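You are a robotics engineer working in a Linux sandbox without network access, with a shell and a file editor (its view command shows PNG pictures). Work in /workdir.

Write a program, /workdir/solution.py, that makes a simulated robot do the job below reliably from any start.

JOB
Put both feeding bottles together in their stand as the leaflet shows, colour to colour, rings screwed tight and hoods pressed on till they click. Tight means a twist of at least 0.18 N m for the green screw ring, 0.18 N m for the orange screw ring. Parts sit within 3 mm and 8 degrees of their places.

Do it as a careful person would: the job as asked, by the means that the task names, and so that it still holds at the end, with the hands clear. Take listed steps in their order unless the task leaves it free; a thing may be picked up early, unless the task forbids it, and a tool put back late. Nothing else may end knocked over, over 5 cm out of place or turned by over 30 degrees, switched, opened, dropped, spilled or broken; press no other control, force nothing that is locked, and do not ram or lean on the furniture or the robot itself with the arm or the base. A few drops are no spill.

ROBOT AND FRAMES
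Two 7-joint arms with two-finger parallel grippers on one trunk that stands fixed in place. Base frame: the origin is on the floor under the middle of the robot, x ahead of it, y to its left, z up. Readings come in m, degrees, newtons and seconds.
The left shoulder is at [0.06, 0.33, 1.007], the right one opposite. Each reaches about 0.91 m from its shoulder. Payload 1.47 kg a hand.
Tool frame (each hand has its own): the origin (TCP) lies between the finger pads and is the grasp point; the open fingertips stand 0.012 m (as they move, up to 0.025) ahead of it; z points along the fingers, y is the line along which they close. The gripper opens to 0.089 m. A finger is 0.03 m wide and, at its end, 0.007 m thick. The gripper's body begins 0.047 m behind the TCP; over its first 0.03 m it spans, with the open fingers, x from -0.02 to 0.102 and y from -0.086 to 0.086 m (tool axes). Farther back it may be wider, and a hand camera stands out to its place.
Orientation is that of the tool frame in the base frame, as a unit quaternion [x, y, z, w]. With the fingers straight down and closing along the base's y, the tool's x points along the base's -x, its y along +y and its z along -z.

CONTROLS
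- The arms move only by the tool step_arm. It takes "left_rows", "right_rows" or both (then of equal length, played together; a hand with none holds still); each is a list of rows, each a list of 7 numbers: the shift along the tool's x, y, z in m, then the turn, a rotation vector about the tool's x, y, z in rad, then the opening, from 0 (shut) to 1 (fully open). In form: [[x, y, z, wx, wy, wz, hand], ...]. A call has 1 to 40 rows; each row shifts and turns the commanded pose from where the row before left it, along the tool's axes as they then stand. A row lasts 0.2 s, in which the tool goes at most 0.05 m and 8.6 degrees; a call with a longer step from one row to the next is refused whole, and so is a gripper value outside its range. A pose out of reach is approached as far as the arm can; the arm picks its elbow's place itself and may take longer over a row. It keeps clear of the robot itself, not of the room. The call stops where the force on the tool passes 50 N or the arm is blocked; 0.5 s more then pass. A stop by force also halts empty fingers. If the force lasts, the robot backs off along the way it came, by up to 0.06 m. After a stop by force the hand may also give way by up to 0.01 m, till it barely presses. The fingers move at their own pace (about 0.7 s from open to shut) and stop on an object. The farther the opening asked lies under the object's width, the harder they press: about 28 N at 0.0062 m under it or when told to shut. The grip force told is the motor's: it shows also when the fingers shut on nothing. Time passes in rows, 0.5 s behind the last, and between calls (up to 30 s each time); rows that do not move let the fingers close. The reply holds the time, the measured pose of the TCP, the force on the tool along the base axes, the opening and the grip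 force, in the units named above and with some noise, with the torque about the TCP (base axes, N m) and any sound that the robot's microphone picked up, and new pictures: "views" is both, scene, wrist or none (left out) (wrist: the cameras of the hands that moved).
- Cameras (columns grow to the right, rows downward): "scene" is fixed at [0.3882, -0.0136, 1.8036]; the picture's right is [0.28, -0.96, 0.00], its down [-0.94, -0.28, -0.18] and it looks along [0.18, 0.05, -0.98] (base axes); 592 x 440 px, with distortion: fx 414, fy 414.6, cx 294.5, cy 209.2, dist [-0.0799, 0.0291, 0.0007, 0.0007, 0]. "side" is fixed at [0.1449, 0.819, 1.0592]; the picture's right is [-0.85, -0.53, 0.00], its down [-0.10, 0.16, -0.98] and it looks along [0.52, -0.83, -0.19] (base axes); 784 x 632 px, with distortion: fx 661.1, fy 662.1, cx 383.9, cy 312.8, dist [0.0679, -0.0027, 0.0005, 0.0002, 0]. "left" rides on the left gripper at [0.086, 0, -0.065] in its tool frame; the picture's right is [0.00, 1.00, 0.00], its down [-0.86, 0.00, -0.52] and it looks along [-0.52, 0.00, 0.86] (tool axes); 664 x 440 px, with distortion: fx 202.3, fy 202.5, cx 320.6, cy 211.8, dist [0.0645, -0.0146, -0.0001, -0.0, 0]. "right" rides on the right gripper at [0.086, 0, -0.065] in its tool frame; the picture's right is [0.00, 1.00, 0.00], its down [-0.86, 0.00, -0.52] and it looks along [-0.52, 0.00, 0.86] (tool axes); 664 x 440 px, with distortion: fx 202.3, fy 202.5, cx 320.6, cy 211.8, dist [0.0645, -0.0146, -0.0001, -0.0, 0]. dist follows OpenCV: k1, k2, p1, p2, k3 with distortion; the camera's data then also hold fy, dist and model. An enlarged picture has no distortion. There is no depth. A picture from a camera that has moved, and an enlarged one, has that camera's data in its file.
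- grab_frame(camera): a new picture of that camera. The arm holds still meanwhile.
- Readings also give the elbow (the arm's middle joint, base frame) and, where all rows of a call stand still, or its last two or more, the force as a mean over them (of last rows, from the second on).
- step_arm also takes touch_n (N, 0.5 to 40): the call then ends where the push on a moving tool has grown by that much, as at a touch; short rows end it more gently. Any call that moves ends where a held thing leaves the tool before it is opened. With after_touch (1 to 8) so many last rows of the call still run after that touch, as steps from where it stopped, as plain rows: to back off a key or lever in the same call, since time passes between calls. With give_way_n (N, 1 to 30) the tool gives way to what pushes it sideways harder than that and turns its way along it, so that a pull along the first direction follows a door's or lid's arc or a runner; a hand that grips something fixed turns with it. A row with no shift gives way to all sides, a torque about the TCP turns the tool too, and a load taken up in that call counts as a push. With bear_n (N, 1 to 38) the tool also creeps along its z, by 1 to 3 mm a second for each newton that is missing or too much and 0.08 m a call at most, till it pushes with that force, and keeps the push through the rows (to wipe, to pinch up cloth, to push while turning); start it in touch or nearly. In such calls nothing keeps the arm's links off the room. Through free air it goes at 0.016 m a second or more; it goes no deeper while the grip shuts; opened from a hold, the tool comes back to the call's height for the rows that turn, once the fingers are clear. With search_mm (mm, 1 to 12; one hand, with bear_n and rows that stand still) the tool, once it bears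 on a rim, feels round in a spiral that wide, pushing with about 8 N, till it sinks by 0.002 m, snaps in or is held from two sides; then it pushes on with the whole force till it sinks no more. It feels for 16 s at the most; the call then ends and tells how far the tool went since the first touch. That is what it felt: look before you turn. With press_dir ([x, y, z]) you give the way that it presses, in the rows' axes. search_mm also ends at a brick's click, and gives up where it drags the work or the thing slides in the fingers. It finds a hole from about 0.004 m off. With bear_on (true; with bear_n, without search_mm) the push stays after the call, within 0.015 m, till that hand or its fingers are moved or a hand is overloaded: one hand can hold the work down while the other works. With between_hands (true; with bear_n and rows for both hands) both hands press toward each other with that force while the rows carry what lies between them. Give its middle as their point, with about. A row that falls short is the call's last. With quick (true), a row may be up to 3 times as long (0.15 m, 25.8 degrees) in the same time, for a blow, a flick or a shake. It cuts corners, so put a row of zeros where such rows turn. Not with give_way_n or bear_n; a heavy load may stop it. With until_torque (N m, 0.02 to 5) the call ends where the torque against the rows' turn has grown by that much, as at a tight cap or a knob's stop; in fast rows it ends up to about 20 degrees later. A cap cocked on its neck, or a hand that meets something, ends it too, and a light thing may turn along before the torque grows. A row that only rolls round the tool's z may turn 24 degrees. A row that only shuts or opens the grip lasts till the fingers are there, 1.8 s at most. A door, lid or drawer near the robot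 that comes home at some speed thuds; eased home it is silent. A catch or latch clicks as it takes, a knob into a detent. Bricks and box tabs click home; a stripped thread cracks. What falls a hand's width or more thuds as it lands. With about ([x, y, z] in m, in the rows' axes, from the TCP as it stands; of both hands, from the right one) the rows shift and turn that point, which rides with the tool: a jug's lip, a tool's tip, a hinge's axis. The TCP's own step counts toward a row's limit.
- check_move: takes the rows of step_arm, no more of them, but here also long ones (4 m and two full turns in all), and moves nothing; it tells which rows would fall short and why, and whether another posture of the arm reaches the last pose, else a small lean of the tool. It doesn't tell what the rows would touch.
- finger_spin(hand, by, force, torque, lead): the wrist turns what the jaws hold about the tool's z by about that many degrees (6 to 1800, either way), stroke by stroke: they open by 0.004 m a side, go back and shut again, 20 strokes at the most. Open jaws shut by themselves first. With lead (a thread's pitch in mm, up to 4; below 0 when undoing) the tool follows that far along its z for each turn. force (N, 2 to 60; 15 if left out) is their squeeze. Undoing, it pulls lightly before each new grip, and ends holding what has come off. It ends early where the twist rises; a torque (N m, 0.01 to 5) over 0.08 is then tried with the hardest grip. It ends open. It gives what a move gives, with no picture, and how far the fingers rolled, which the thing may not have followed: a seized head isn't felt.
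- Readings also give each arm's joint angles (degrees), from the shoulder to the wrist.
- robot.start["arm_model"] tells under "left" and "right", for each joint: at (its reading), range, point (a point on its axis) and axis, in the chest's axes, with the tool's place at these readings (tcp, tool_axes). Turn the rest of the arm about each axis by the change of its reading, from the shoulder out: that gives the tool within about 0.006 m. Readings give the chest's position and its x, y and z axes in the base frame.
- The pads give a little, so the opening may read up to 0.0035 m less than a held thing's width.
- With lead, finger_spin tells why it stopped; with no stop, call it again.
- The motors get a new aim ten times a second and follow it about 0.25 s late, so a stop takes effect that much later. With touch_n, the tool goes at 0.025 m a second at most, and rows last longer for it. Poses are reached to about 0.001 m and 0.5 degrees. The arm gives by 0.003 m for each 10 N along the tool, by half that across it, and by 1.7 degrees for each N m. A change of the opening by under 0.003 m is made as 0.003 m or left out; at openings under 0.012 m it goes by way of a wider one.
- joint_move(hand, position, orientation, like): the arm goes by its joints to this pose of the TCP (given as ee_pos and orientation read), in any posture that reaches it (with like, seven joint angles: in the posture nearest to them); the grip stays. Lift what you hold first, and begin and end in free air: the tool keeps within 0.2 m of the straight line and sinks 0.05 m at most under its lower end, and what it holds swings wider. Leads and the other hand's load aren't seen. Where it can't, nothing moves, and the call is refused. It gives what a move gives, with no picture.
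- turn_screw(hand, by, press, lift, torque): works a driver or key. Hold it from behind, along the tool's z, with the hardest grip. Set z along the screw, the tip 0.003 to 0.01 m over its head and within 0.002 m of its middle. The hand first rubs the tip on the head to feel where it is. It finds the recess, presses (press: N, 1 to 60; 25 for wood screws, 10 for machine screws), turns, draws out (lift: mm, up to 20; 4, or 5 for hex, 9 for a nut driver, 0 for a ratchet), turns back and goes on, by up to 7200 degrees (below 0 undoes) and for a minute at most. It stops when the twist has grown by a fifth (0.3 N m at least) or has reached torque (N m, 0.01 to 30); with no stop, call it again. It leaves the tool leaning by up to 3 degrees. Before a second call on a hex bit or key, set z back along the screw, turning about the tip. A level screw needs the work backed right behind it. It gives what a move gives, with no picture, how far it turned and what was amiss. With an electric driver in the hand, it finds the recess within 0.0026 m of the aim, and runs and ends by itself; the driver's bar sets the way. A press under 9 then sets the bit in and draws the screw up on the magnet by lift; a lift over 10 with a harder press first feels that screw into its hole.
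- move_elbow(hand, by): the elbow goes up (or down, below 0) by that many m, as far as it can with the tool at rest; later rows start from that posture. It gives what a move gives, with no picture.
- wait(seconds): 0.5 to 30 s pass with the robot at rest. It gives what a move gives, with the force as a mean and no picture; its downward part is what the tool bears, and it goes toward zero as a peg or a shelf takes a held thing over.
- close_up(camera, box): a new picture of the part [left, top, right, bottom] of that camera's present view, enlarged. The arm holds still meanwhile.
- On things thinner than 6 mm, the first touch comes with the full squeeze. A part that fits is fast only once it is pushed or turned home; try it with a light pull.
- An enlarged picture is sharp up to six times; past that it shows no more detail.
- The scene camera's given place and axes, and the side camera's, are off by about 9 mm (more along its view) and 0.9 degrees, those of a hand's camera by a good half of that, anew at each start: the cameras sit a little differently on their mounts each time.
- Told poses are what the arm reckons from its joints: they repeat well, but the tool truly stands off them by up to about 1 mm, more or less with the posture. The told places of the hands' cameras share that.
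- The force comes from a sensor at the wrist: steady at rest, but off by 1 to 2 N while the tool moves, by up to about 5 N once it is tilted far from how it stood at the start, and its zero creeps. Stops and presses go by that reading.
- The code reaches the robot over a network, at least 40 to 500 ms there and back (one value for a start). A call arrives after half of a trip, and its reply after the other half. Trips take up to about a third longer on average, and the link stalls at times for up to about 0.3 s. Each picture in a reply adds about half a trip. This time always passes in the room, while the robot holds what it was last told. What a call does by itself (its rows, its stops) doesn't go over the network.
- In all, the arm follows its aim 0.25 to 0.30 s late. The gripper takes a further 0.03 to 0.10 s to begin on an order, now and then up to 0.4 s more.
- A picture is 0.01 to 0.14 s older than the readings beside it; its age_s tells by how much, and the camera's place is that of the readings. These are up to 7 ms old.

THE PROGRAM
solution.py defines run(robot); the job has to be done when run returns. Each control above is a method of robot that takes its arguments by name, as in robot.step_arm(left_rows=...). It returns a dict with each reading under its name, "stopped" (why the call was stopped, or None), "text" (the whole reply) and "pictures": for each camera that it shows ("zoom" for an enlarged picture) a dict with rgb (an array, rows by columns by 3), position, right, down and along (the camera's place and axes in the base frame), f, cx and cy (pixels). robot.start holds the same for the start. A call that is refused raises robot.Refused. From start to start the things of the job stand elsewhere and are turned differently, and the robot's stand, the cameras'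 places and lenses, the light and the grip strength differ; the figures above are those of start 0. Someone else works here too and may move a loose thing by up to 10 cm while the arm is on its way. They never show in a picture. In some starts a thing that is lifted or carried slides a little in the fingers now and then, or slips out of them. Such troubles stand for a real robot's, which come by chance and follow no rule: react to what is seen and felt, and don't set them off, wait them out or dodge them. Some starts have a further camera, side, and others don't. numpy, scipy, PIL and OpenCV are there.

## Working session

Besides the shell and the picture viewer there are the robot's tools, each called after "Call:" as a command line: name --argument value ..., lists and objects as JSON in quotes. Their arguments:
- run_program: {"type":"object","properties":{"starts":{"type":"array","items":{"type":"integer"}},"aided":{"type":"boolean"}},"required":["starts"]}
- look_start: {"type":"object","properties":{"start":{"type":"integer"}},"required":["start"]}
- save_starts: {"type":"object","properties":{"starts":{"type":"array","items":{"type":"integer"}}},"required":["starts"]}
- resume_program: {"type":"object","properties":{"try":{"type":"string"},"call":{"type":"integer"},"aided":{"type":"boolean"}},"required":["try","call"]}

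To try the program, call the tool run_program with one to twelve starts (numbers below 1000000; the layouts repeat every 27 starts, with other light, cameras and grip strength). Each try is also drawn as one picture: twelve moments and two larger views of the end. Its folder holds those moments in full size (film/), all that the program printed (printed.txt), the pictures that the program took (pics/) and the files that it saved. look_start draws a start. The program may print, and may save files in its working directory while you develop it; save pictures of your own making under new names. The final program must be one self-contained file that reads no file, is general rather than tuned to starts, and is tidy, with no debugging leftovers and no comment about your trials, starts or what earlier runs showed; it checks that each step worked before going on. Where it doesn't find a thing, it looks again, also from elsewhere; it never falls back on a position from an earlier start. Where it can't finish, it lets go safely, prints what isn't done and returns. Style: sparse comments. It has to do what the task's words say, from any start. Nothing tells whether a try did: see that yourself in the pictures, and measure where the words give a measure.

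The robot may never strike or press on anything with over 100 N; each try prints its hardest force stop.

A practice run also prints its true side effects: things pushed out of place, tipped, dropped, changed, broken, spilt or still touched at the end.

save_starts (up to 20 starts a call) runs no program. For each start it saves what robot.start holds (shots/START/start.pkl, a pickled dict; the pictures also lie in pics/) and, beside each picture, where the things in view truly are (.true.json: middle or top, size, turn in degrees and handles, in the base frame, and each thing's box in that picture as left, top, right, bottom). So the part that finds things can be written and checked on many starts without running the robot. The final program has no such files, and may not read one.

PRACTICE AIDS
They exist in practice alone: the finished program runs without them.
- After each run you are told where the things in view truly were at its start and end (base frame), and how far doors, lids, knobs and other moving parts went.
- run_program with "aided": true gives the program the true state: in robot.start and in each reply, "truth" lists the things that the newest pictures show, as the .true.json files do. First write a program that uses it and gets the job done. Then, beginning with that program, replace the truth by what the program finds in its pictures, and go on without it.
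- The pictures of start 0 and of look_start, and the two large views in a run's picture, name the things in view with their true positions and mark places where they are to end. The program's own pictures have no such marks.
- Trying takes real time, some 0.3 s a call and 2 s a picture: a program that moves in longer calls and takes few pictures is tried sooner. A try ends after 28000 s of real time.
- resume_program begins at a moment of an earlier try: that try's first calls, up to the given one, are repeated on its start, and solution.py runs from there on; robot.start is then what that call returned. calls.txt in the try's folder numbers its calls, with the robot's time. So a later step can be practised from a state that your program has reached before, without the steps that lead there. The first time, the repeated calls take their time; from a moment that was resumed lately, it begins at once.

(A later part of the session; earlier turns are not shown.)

View /workdir/tmp/m0.png

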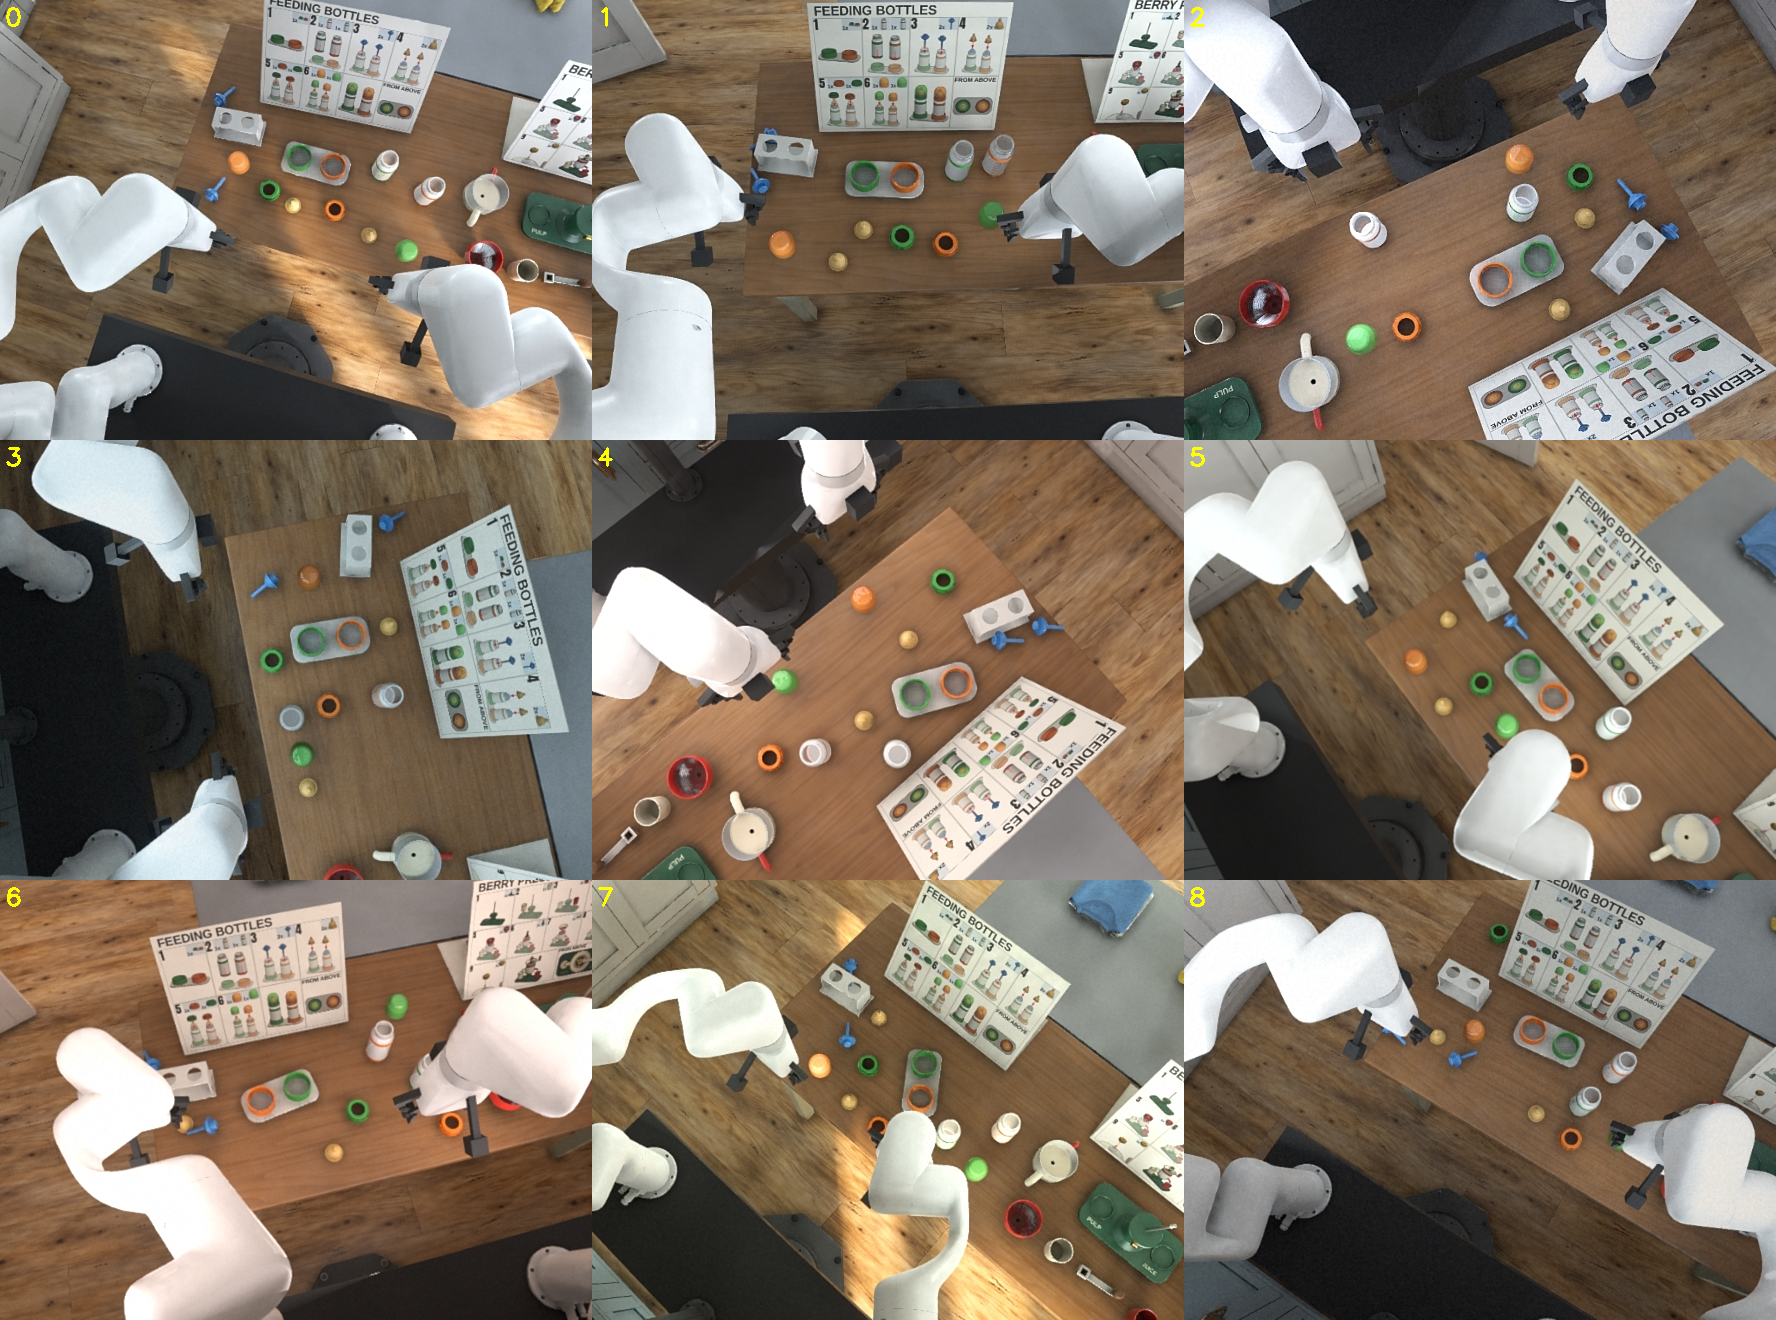

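```bash
cd /workdir; python3 - <<'E'
import re,collections,numpy as np
D=collections.defaultdict(list)
for l in open('tmp/truth.txt'):
    if l.startswith('---'): s=int(l.split()[1]); continue
    m=re.match(r'\s+(.*?) \[(.*?)\] \[(.*?)\] (\S+) (\S+) \[(.*?)\]',l)
    D[m[1]].append([s]+eval('['+m[2]+']')+eval('['+m[3]+']')+[float(m[4]),float(m[5])])
np.set_printoptions(suppress=True,linewidth=200)
for k,v in D.items():
    v=np.array(v); print(k,len(v)); print('  ',v.min(0)[1:]); print('  ',v.max(0)[1:])
print(np.array(D['vent tube'])[:,[0,1,2,3,7,8]].tolist())
E
```

```text
bottle stand 27
   [   0.524   -0.179    0.757    0.18     0.088    0.034 -179.       0.   ]
   [  0.754   0.166   0.757   0.18    0.088   0.034 179.      0.   ]
cone sieve 24
   [  0.415  -0.52    0.774   0.083   0.083   0.068 -90.      0.   ]
   [  0.565  -0.37    0.774   0.083   0.083   0.068 -90.      0.   ]
green feeding bottle 27
   [   0.429   -0.37     0.799    0.054    0.054    0.118 -167.       0.   ]
   [  0.725   0.124   0.799   0.054   0.054   0.118 169.      0.   ]
green hood 27
   [   0.366   -0.43     0.765    0.055    0.055    0.05  -180.       0.   ]
   [  0.761   0.018   0.765   0.055   0.055   0.05  165.      0.   ]
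green screw ring 27
   [   0.379   -0.185    0.75     0.054    0.054    0.021 -170.       0.   ]
   [  0.893   0.329   0.75    0.054   0.054   0.021 161.      0.   ]
orange feeding bottle 27
   [   0.367   -0.372    0.799    0.054    0.054    0.118 -176.       0.   ]
   [  0.74   -0.037   0.799   0.054   0.054   0.118 165.      0.   ]
orange hood 27
   [   0.365   -0.057    0.765    0.055    0.055    0.05  -170.       0.   ]
   [  0.641   0.363   0.765   0.055   0.055   0.05  141.      0.   ]
orange screw ring 27
   [   0.374   -0.366    0.75     0.054    0.054    0.021 -177.       0.   ]
   [  0.696   0.111   0.75    0.054   0.054   0.021 164.      0.   ]
teat 54
   [   0.379   -0.408    0.761    0.04     0.04     0.042 -180.       0.   ]
   [  0.788   0.388   0.761   0.04    0.04    0.042 170.      0.   ]
vent tube 54
   [   0.38    -0.244    0.753    0.041    0.041    0.075 -157.      74.   ]
   [  0.854   0.435   0.759   0.041   0.041   0.075 177.     88.   ]
drip rack 21
   [   0.568    0.034    0.774    0.132    0.072    0.069 -103.       0.   ]
   [  0.74    0.362   0.774   0.132   0.072   0.069 -63.      0.   ]
press bowl 13
   [  0.579  -0.5     0.773   0.179   0.092   0.066 -12.      0.   ]
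   [  0.729  -0.35    0.773   0.179   0.092   0.066 -12.      0.   ]
pulp cup 5
   [  0.465  -0.63    0.769   0.056   0.056   0.058 -90.      0.   ]
   [  0.515  -0.48    0.769   0.056   0.056   0.058 -90.      0.   ]
leaflet 6
   [  0.763  -0.037   0.873   0.42    0.193   0.265 -94.      0.   ]
   [  0.865   0.095   0.873   0.42    0.193   0.265 -87.      0.   ]
[[0.0, 0.56, 0.277, 0.754, -111.0, 74.0], [0.0, 0.818, 0.337, 0.754, -113.0, 74.0], [1.0, 0.664, 0.428, 0.754, -50.0, 74.0], [1.0, 0.763, 0.422, 0.753, 25.0, 74.0], [2.0, 0.561, 0.206, 0.754, 89.0, 74.0], [2.0, 0.673, 0.217, 0.755, -157.0, 78.0], [3.0, 0.521, 0.206, 0.754, 125.0, 74.0], [3.0, 0.854, 0.308, 0.754, -55.0, 74.0], [4.0, 0.676, 0.331, 0.753, -29.0, 74.0], [4.0, 0.712, 0.422, 0.754, -41.0, 74.0], [5.0, 0.712, 0.187, 0.754, 176.0, 74.0], [5.0, 0.742, 0.388, 0.754, 95.0, 74.0], [6.0, 0.557, 0.336, 0.754, -9.0, 74.0], [6.0, 0.763, 0.435, 0.754, -63.0, 74.0], [7.0, 0.651, 0.21, 0.754, -51.0, 74.0], [7.0, 0.788, 0.325, 0.755, 130.0, 78.0], [8.0, 0.5, 0.363, 0.754, 156.0, 74.0], [8.0, 0.537, 0.18, 0.754, -120.0, 74.0], [9.0, 0.431, 0.165, 0.754, -65.0, 74.0], [9.0, 0.717, 0.347, 0.753, 87.0, 74.0], [10.0, 0.456, 0.12, 0.754, 173.0, 74.0], [10.0, 0.768, 0.14, 0.759, -99.0, 88.0], [11.0, 0.563, 0.009, 0.754, -35.0, 74.0], [11.0, 0.749, 0.37, 0.753, -20.0, 74.0], [12.0, 0.45, 0.245, 0.754, -133.0, 74.0], [12.0, 0.559, 0.294, 0.754, -105.0, 74.0], [13.0, 0.671, 0.26, 0.754, -47.0, 74.0], [13.0, 0.78, 0.268, 0.754, -93.0, 74.0], [14.0, 0.551, 0.228, 0.754, 155.0, 74.0], [14.0, 0.684, 0.326, 0.754, 94.0, 74.0], [15.0, 0.55, -0.141, 0.754, 71.0, 74.0], [15.0, 0.637, 0.212, 0.755, 61.0, 78.0], [16.0, 0.807, -0.026, 0.755, 56.0, 78.0], [16.0, 0.819, -0.244, 0.754, -122.0, 74.0], [17.0, 0.418, -0.01, 0.754, -114.0, 74.0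], [17.0, 0.575, 0.117, 0.754, -12.0, 74.0], [18.0, 0.641, 0.124, 0.754, -131.0, 74.0], [18.0, 0.756, 0.017, 0.754, -16.0, 74.0], [19.0, 0.699, 0.236, 0.755, -137.0, 78.0], [19.0, 0.847, 0.189, 0.754, -128.0, 74.0], [20.0, 0.595, 0.053, 0.754, 132.0, 74.0], [20.0, 0.621, 0.193, 0.754, 177.0, 74.0], [21.0, 0.451, 0.245, 0.754, 130.0, 74.0], [21.0, 0.762, 0.116, 0.754, -18.0, 74.0], [22.0, 0.38, 0.354, 0.754, 113.0, 74.0], [22.0, 0.715, 0.422, 0.754, -98.0, 74.0], [23.0, 0.467, 0.129, 0.754, -105.0, 74.0], [23.0, 0.481, 0.038, 0.754, -148.0, 74.0], [24.0, 0.622, 0.423, 0.754, -96.0, 74.0], [24.0, 0.712, 0.016, 0.754, 148.0, 74.0], [25.0, 0.49, 0.112, 0.754, 145.0, 74.0], [25.0, 0.633, 0.267, 0.754, 29.0, 74.0], [26.0, 0.577, -0.171, 0.754, 23.0, 74.0], [26.0, 0.672, -0.02, 0.754, 3.0, 74.0]]
```

```bash
cd /workdir; cat > solution.py <<'E'
import numpy as np
def run(robot):
    for cam,box in [('scene',[255,0,455,140]),('side',[85,195,225,315]),('side',[180,195,320,315]),('side',[120,280,260,400]),('side',[220,270,360,390]),
                    ('side',[360,270,490,375]),('side',[285,340,415,445]),('side',[250,385,380,490]),('side',[380,330,510,435]),('side',[95,355,275,480]),('scene',[195,80,375,220])]:
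        r=robot.close_up(camera=cam,box=box)
        print(r['text'])
        print({k:(v.shape if hasattr(v,'shape') and v.size>9 else v) for k,v in r['pictures']['zoom'].items()})
E
```

```text
(no output)
```

Call:
run_program --starts '[0]' --aided true

```text
start 0: the program ran to its end; ended at 8 s after 11 calls; force stops 0; side effects: none; picture: runs/003_start0/film.png
truly, at the start (base frame, m): bottle stand middle [0.697, 0.043, 0.757], turned -90.0 degrees; green feeding bottle middle [0.725, -0.13, 0.799], turned -113.0 degrees; vent tube middle [0.818, 0.337, 0.754], turned -113.0 degrees; teat middle [0.573, 0.071, 0.761], turned 170.0 degrees; orange feeding bottle middle [0.692, -0.252, 0.799], turned -37.0 degrees; vent tube middle [0.56, 0.277, 0.754], turned -111.0 degrees; teat middle [0.551, -0.14, 0.761], turned -24.0 degrees; green screw ring middle [0.593, 0.142, 0.75], turned 9.0 degrees; green hood middle [0.536, -0.239, 0.765], turned -180.0 degrees; orange screw ring middle [0.589, -0.037, 0.75], turned 135.0 degrees; orange hood middle [0.641, 0.241, 0.765], turned -7.0 degrees; cone sieve middle [0.565, -0.42, 0.774], turned -90.0 degrees
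truly, at the end (base frame, m): bottle stand middle [0.697, 0.043, 0.757], turned -90.0 degrees; green feeding bottle middle [0.725, -0.13, 0.799], turned -113.0 degrees; vent tube middle [0.818, 0.337, 0.754], turned -113.0 degrees; teat middle [0.573, 0.071, 0.761], turned 170.0 degrees; orange feeding bottle middle [0.692, -0.252, 0.799], turned -37.0 degrees; vent tube middle [0.56, 0.277, 0.754], turned -111.0 degrees; teat middle [0.551, -0.14, 0.761], turned -24.0 degrees; green screw ring middle [0.593, 0.142, 0.75], turned 9.0 degrees; green hood middle [0.536, -0.239, 0.765], turned -180.0 degrees; orange screw ring middle [0.589, -0.037, 0.75], turned 135.0 degrees; orange hood middle [0.641, 0.241, 0.765], turned -7.0 degrees; cone sieve middle [0.565, -0.42, 0.774], turned -90.0 degrees
20.5, 'cx': 1101.1, 'cy': 624.5, 'age_s': 0.065, 'rgb': (636, 784, 3)}
5.33 times; it has an f, cx and cy of its own
{'position': array([0.1449, 0.819 , 1.0592]), 'right': array([-0.8463, -0.5328,  0.    ]), 'down': array([-0.1035,  0.1644, -0.9809]), 'along': array([ 0.5226, -0.8301, -0.1943]), 'f': 3522.9, 'cx': 1416.7, 'cy': 174.0, 'age_s': 0.106, 'rgb': (636, 784, 3)}
5.31 times; it has an f, cx and cy of its own
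{'position': array([0.1449, 0.819 , 1.0592]), 'right': array([-0.8463, -0.5328,  0.    ]), 'down': array([-0.1035,  0.1644, -0.9809]), 'along': array([ 0.5226, -0.8301, -0.1943]), 'f': 3513.4, 'cx': 889.1, 'cy': 226.9, 'age_s': 0.06, 'rgb': (636, 784, 3)}
6.04 times; it has an f, cx and cy of its own
{'position': array([0.1449, 0.819 , 1.0592]), 'right': array([-0.8463, -0.5328,  0.    ]), 'down': array([-0.1035,  0.1644, -0.9809]), 'along': array([ 0.5226, -0.8301, -0.1943]), 'f': 3994.1, 'cx': 144.3, 'cy': 259.7, 'age_s': 0.09, 'rgb': (636, 784, 3)}
6.04 times; it has an f, cx and cy of its own
{'position': array([0.1449, 0.819 , 1.0592]), 'right': array([-0.8463, -0.5328,  0.    ]), 'down': array([-0.1035,  0.1644, -0.9809]), 'along': array([ 0.5226, -0.8301, -0.1943]), 'f': 3994.1, 'cx': 596.3, 'cy': -161.5, 'age_s': 0.111, 'rgb': (636, 784, 3)}
6.05 times; it has an f, cx and cy of its own
{'position': array([0.1449, 0.819 , 1.0592]), 'right': array([-0.8463, -0.5328,  0.    ]), 'down': array([-0.1035,  0.1644, -0.9809]), 'along': array([ 0.5226, -0.8301, -0.1943]), 'f': 4001.5, 'cx': 807.3, 'cy': -432.2, 'age_s': 0.058, 'rgb': (636, 784, 3)}
6.05 times; it has an f, cx and cy of its own
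{'position': array([0.1449, 0.819 , 1.0592]), 'right': array([-0.8463, -0.5328,  0.    ]), 'down': array([-0.1035,  0.1644, -0.9809]), 'along': array([ 0.5226, -0.8301, -0.1943]), 'f': 3999.0, 'cx': 23.3, 'cy': -102.0, 'age_s': 0.089, 'rgb': (636, 784, 3)}
4.43 times; it has an f, cx and cy of its own
{'position': array([0.1449, 0.819 , 1.0592]), 'right': array([-0.8463, -0.5328,  0.    ]), 'down': array([-0.1035,  0.1644, -0.9809]), 'along': array([ 0.5226, -0.8301, -0.1943]), 'f': 2927.1, 'cx': 1263.0, 'cy': -141.2, 'age_s': 0.12, 'rgb': (636, 784, 3)}
3.14 times; it has an f, cx and cy of its own
{'position': array([ 0.3882, -0.0136,  1.8036]), 'right': array([ 0.283 , -0.9591,  0.    ]), 'down': array([-0.9429, -0.2782, -0.1833]), 'along': array([ 0.1758,  0.0519, -0.9831]), 'f': 1298.3, 'cx': 326.5, 'cy': 409.9, 'age_s': 0.067, 'rgb': (444, 592, 3)}
```

```bash
cd /workdir; ls -R runs/003_start0; cat runs/003_start0/calls.txt; python3 - <<'E'
import cv2,glob,numpy as np
f=sorted(glob.glob('runs/003_start0/pics/*zoom*.png'))
print(f)
I=[cv2.resize(cv2.imread(x),(784,636)) for x in f]
cv2.imwrite('tmp/a.png',np.vstack([np.hstack(I[1:3]),np.hstack(I[3:5])]))
cv2.imwrite('tmp/b.png',np.vstack([np.hstack(I[5:7]),np.hstack(I[7:9])]))
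cv2.imwrite('tmp/c.png',np.vstack([np.hstack([I[0],I[9]]),np.hstack([I[10],I[10]*0])]))
E
```

```text
runs/003_start0:
calls.txt
film
film.png
pics
printed.txt
solution.py

runs/003_start0/film:
00_0s.png
01_0s.png
02_0s.png
03_5s.png
04_5s.png
05_5s.png
06_5s.png
07_5s.png
08_5s.png
09_8s.png
10_8s.png
11_8s.png

runs/003_start0/pics:
000_left.json
000_left.png
000_right.json
000_right.png
000_scene.json
000_scene.png
000_side.json
000_side.png
001_zoom.json
001_zoom.png
002_zoom.json
002_zoom.png
003_zoom.json
003_zoom.png
004_zoom.json
004_zoom.png
005_zoom.json
005_zoom.png
006_zoom.json
006_zoom.png
007_zoom.json
007_zoom.png
008_zoom.json
008_zoom.png
010_zoom.json
010_zoom.png
011_zoom.json
011_zoom.png
012_zoom.json
012_zoom.png
1 0.3 s close_up
2 0.9 s close_up
3 1.7 s close_up
4 2.4 s close_up
5 3.1 s close_up
6 3.8 s close_up
7 4.5 s close_up
8 5.2 s close_up
9 5.9 s close_up
10 6.6 s close_up
11 7.3 s close_up
['runs/003_start0/pics/001_zoom.png', 'runs/003_start0/pics/002_zoom.png', 'runs/003_start0/pics/003_zoom.png', 'runs/003_start0/pics/004_zoom.png', 'runs/003_start0/pics/005_zoom.png', 'runs/003_start0/pics/006_zoom.png', 'runs/003_start0/pics/007_zoom.png', 'runs/003_start0/pics/008_zoom.png', 'runs/003_start0/pics/010_zoom.png', 'runs/003_start0/pics/011_zoom.png', 'runs/003_start0/pics/012_zoom.png']
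```

View /workdir/tmp/a.png

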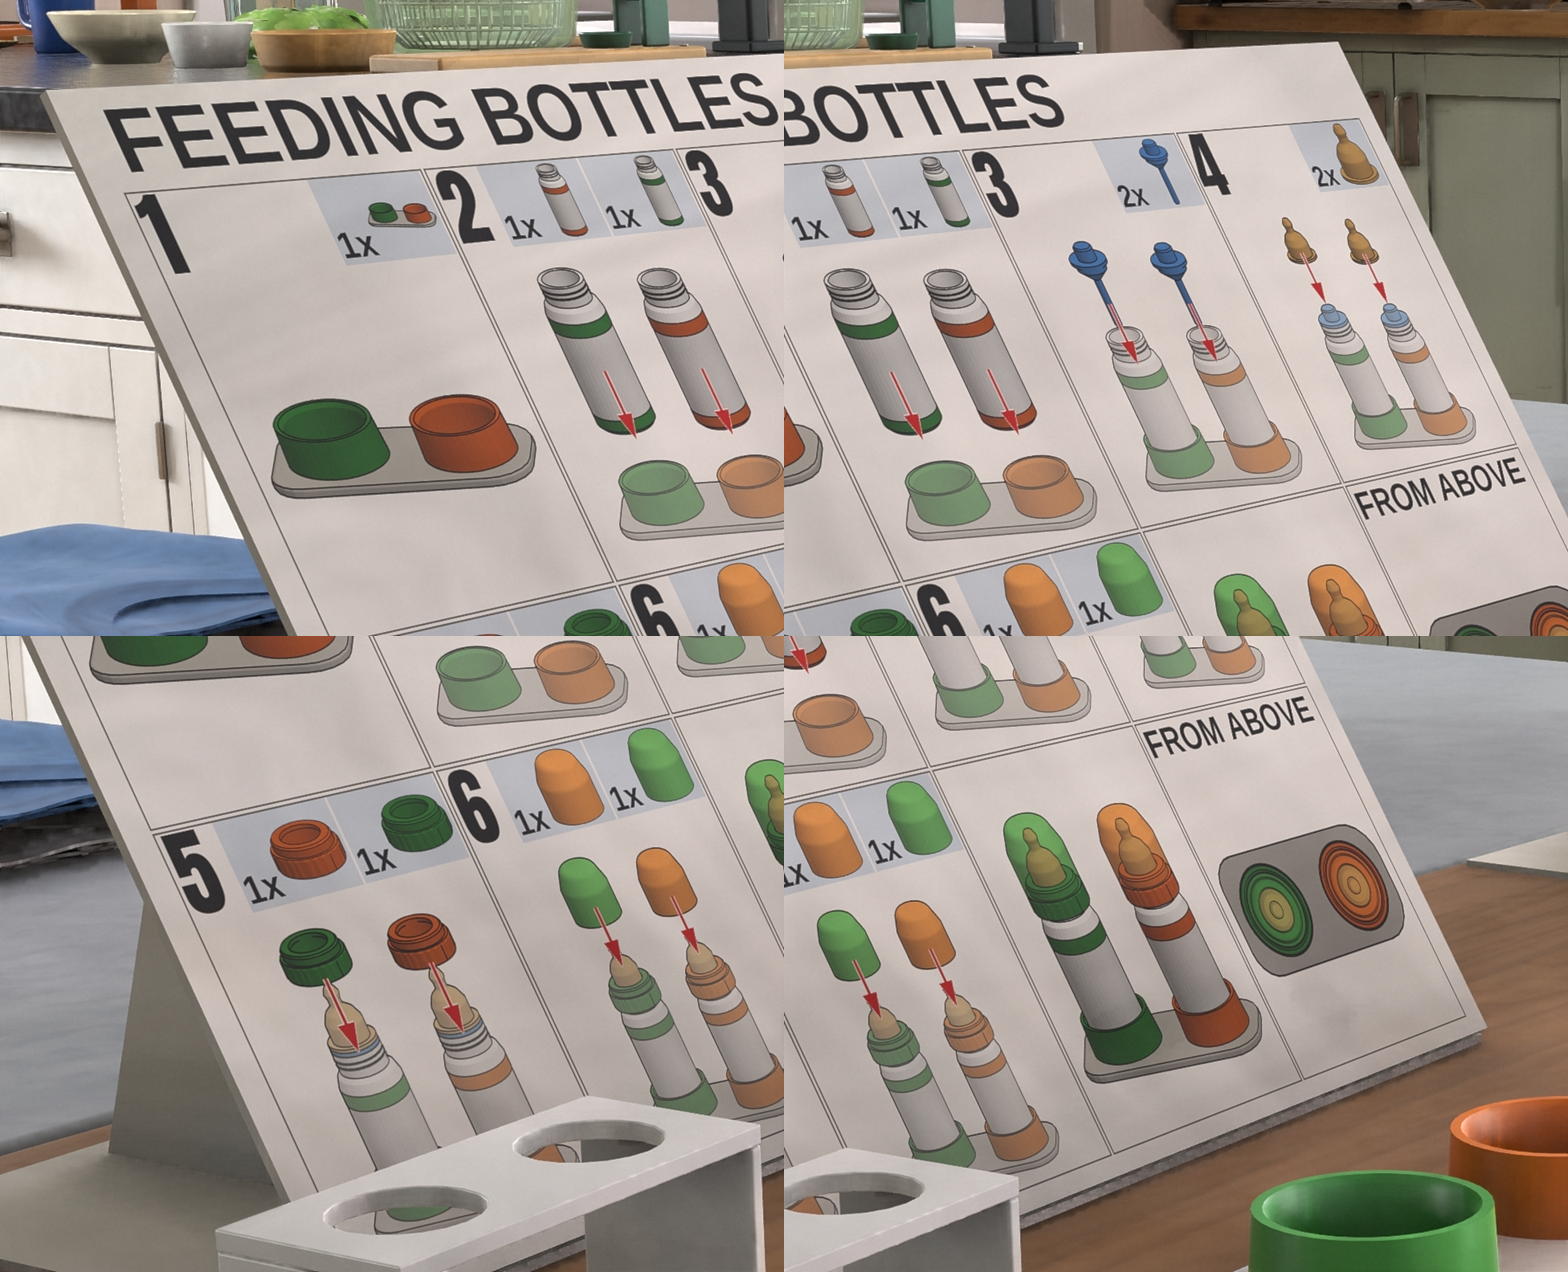

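View /workdir/tmp/b.png

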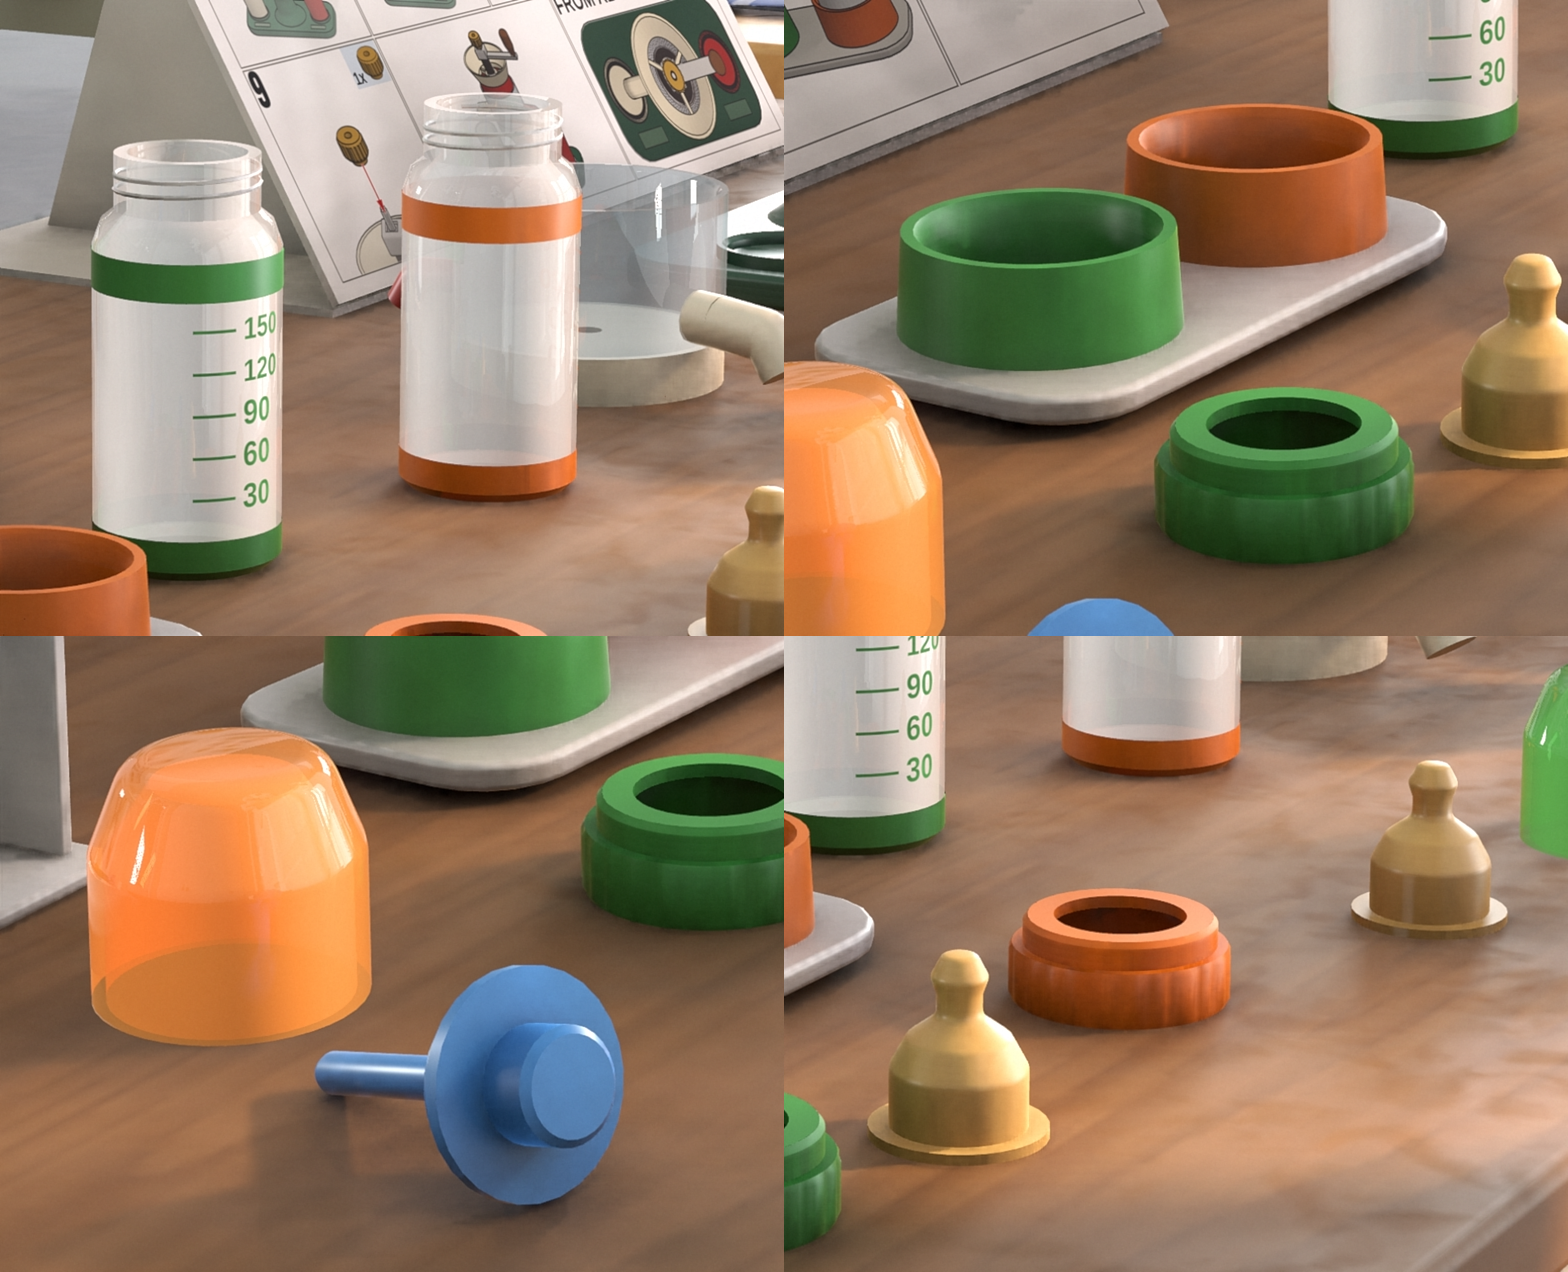

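View /workdir/tmp/c.png

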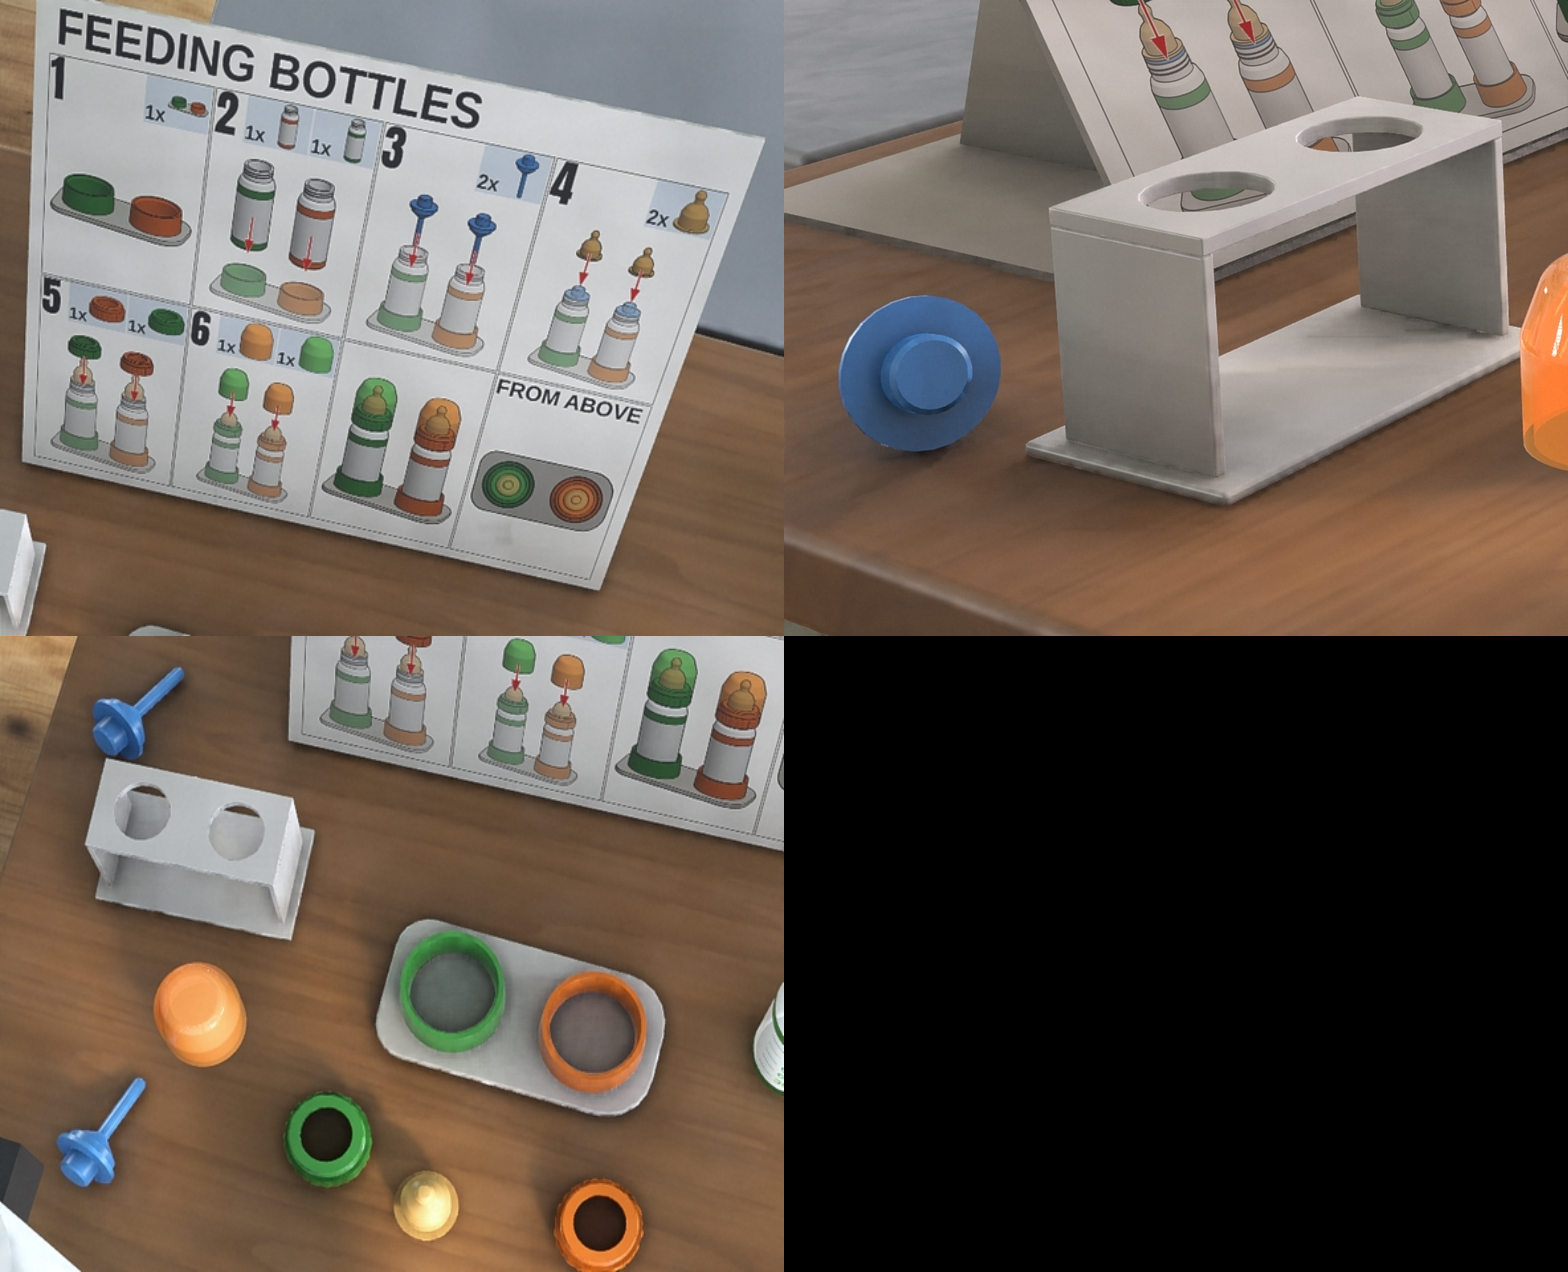

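```bash
cd /workdir
python3 - <<'E'
import re,collections,numpy as np
for l in open('tmp/truth.txt'):
    if l.startswith('---'): s=int(l.split()[1]); print(); print(s,end=': '); continue
    m=re.match(r'\s+(.*?) \[(.*?)\] \[(.*?)\] (\S+) (\S+) \[(.*?)\]',l)
    p=np.array(eval('['+m[2]+']')); yaw=np.radians(float(m[4]))
    d=lambda p:(round(float(np.hypot(p[0]-.06,p[1]-.33)),2),round(float(np.hypot(p[0]-.06,p[1]+.33)),2))
    if m[1]=='bottle stand':
        u=np.array([np.cos(yaw),np.sin(yaw),0])*0.045
        print('stand',p[:2],m[4],d(p-u),d(p+u),end=' | ')
    elif min(d(p))>0.70 and m[1] not in('leaflet',): print(m[1],d(p),end='; ')
E
```

```text
0: stand [0.697 0.043] -90.0 (0.68, 0.76) (0.72, 0.72) | vent tube (0.76, 1.01); 
1: stand [0.658 0.137] -94.0 (0.62, 0.79) (0.64, 0.73) | vent tube (0.71, 1.03); 
2: stand [ 0.603 -0.068] -90.0 (0.65, 0.62) (0.7, 0.58) | teat (0.74, 0.71); 
3: stand [0.648 0.056] -2.0 (0.61, 0.67) (0.69, 0.74) | orange feeding bottle (0.8, 0.72); teat (0.78, 0.83); vent tube (0.79, 1.02); 
4: stand [0.652 0.137] 65.0 (0.62, 0.71) (0.63, 0.79) | green feeding bottle (0.73, 0.71); 
5: stand [0.66  0.045] -90.0 (0.65, 0.73) (0.68, 0.68) | 
6: stand [0.597 0.143] 100.0 (0.59, 0.69) (0.55, 0.74) | green hood (0.88, 0.71); vent tube (0.71, 1.04); 
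7: stand [ 0.678 -0.023] -146.0 (0.73, 0.73) (0.69, 0.65) | vent tube (0.73, 0.98); 
8: stand [0.69  0.019] 96.0 (0.73, 0.7) (0.68, 0.74) | green screw ring (0.83, 1.04); 
9: stand [0.6   0.007] -86.0 (0.6, 0.66) (0.66, 0.62) | 
10: stand [ 0.684 -0.047] -92.0 (0.71, 0.71) (0.75, 0.67) | vent tube (0.73, 0.85); 
11: stand [0.677 0.074] -105.0 (0.66, 0.77) (0.68, 0.7) | 
12: stand [ 0.559 -0.008] 179.0 (0.64, 0.63) (0.57, 0.56) | 
13: stand [ 0.642 -0.047] 144.0 (0.74, 0.67) (0.65, 0.63) | vent tube (0.72, 0.94); 
14: stand [0.68 0.03] -117.0 (0.69, 0.76) (0.69, 0.68) | 
15: stand [0.59  0.014] -55.0 (0.58, 0.63) (0.66, 0.64) | 
16: stand [ 0.732 -0.179] -106.0 (0.83, 0.71) (0.86, 0.67) | drip rack (0.73, 0.76); vent tube (0.83, 0.81); vent tube (0.95, 0.76); 
17: stand [ 0.619 -0.07 ] -88.0 (0.66, 0.64) (0.72, 0.6) | 
18: stand [ 0.649 -0.076] -91.0 (0.69, 0.66) (0.74, 0.62) | vent tube (0.76, 0.78); 
19: stand [ 0.694 -0.078] 12.0 (0.72, 0.64) (0.79, 0.73) | vent tube (0.8, 0.94); 
20: stand [ 0.754 -0.111] -111.0 (0.81, 0.76) (0.83, 0.7) | 
21: stand [0.644 0.041] -88.0 (0.63, 0.72) (0.67, 0.67) | vent tube (0.73, 0.83); 
22: stand [0.548 0.139] 106.0 (0.55, 0.66) (0.5, 0.7) | 
23: stand [ 0.682 -0.031] -179.0 (0.76, 0.73) (0.68, 0.65) | 
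24: stand [0.718 0.166] 161.0 (0.72, 0.85) (0.63, 0.8) | vent tube (0.72, 0.74); 
25: stand [ 0.56  -0.042] -76.0 (0.59, 0.59) (0.66, 0.57) | 
26: stand [0.524 0.109] -87.0 (0.49, 0.67) (0.54, 0.61) | 
```

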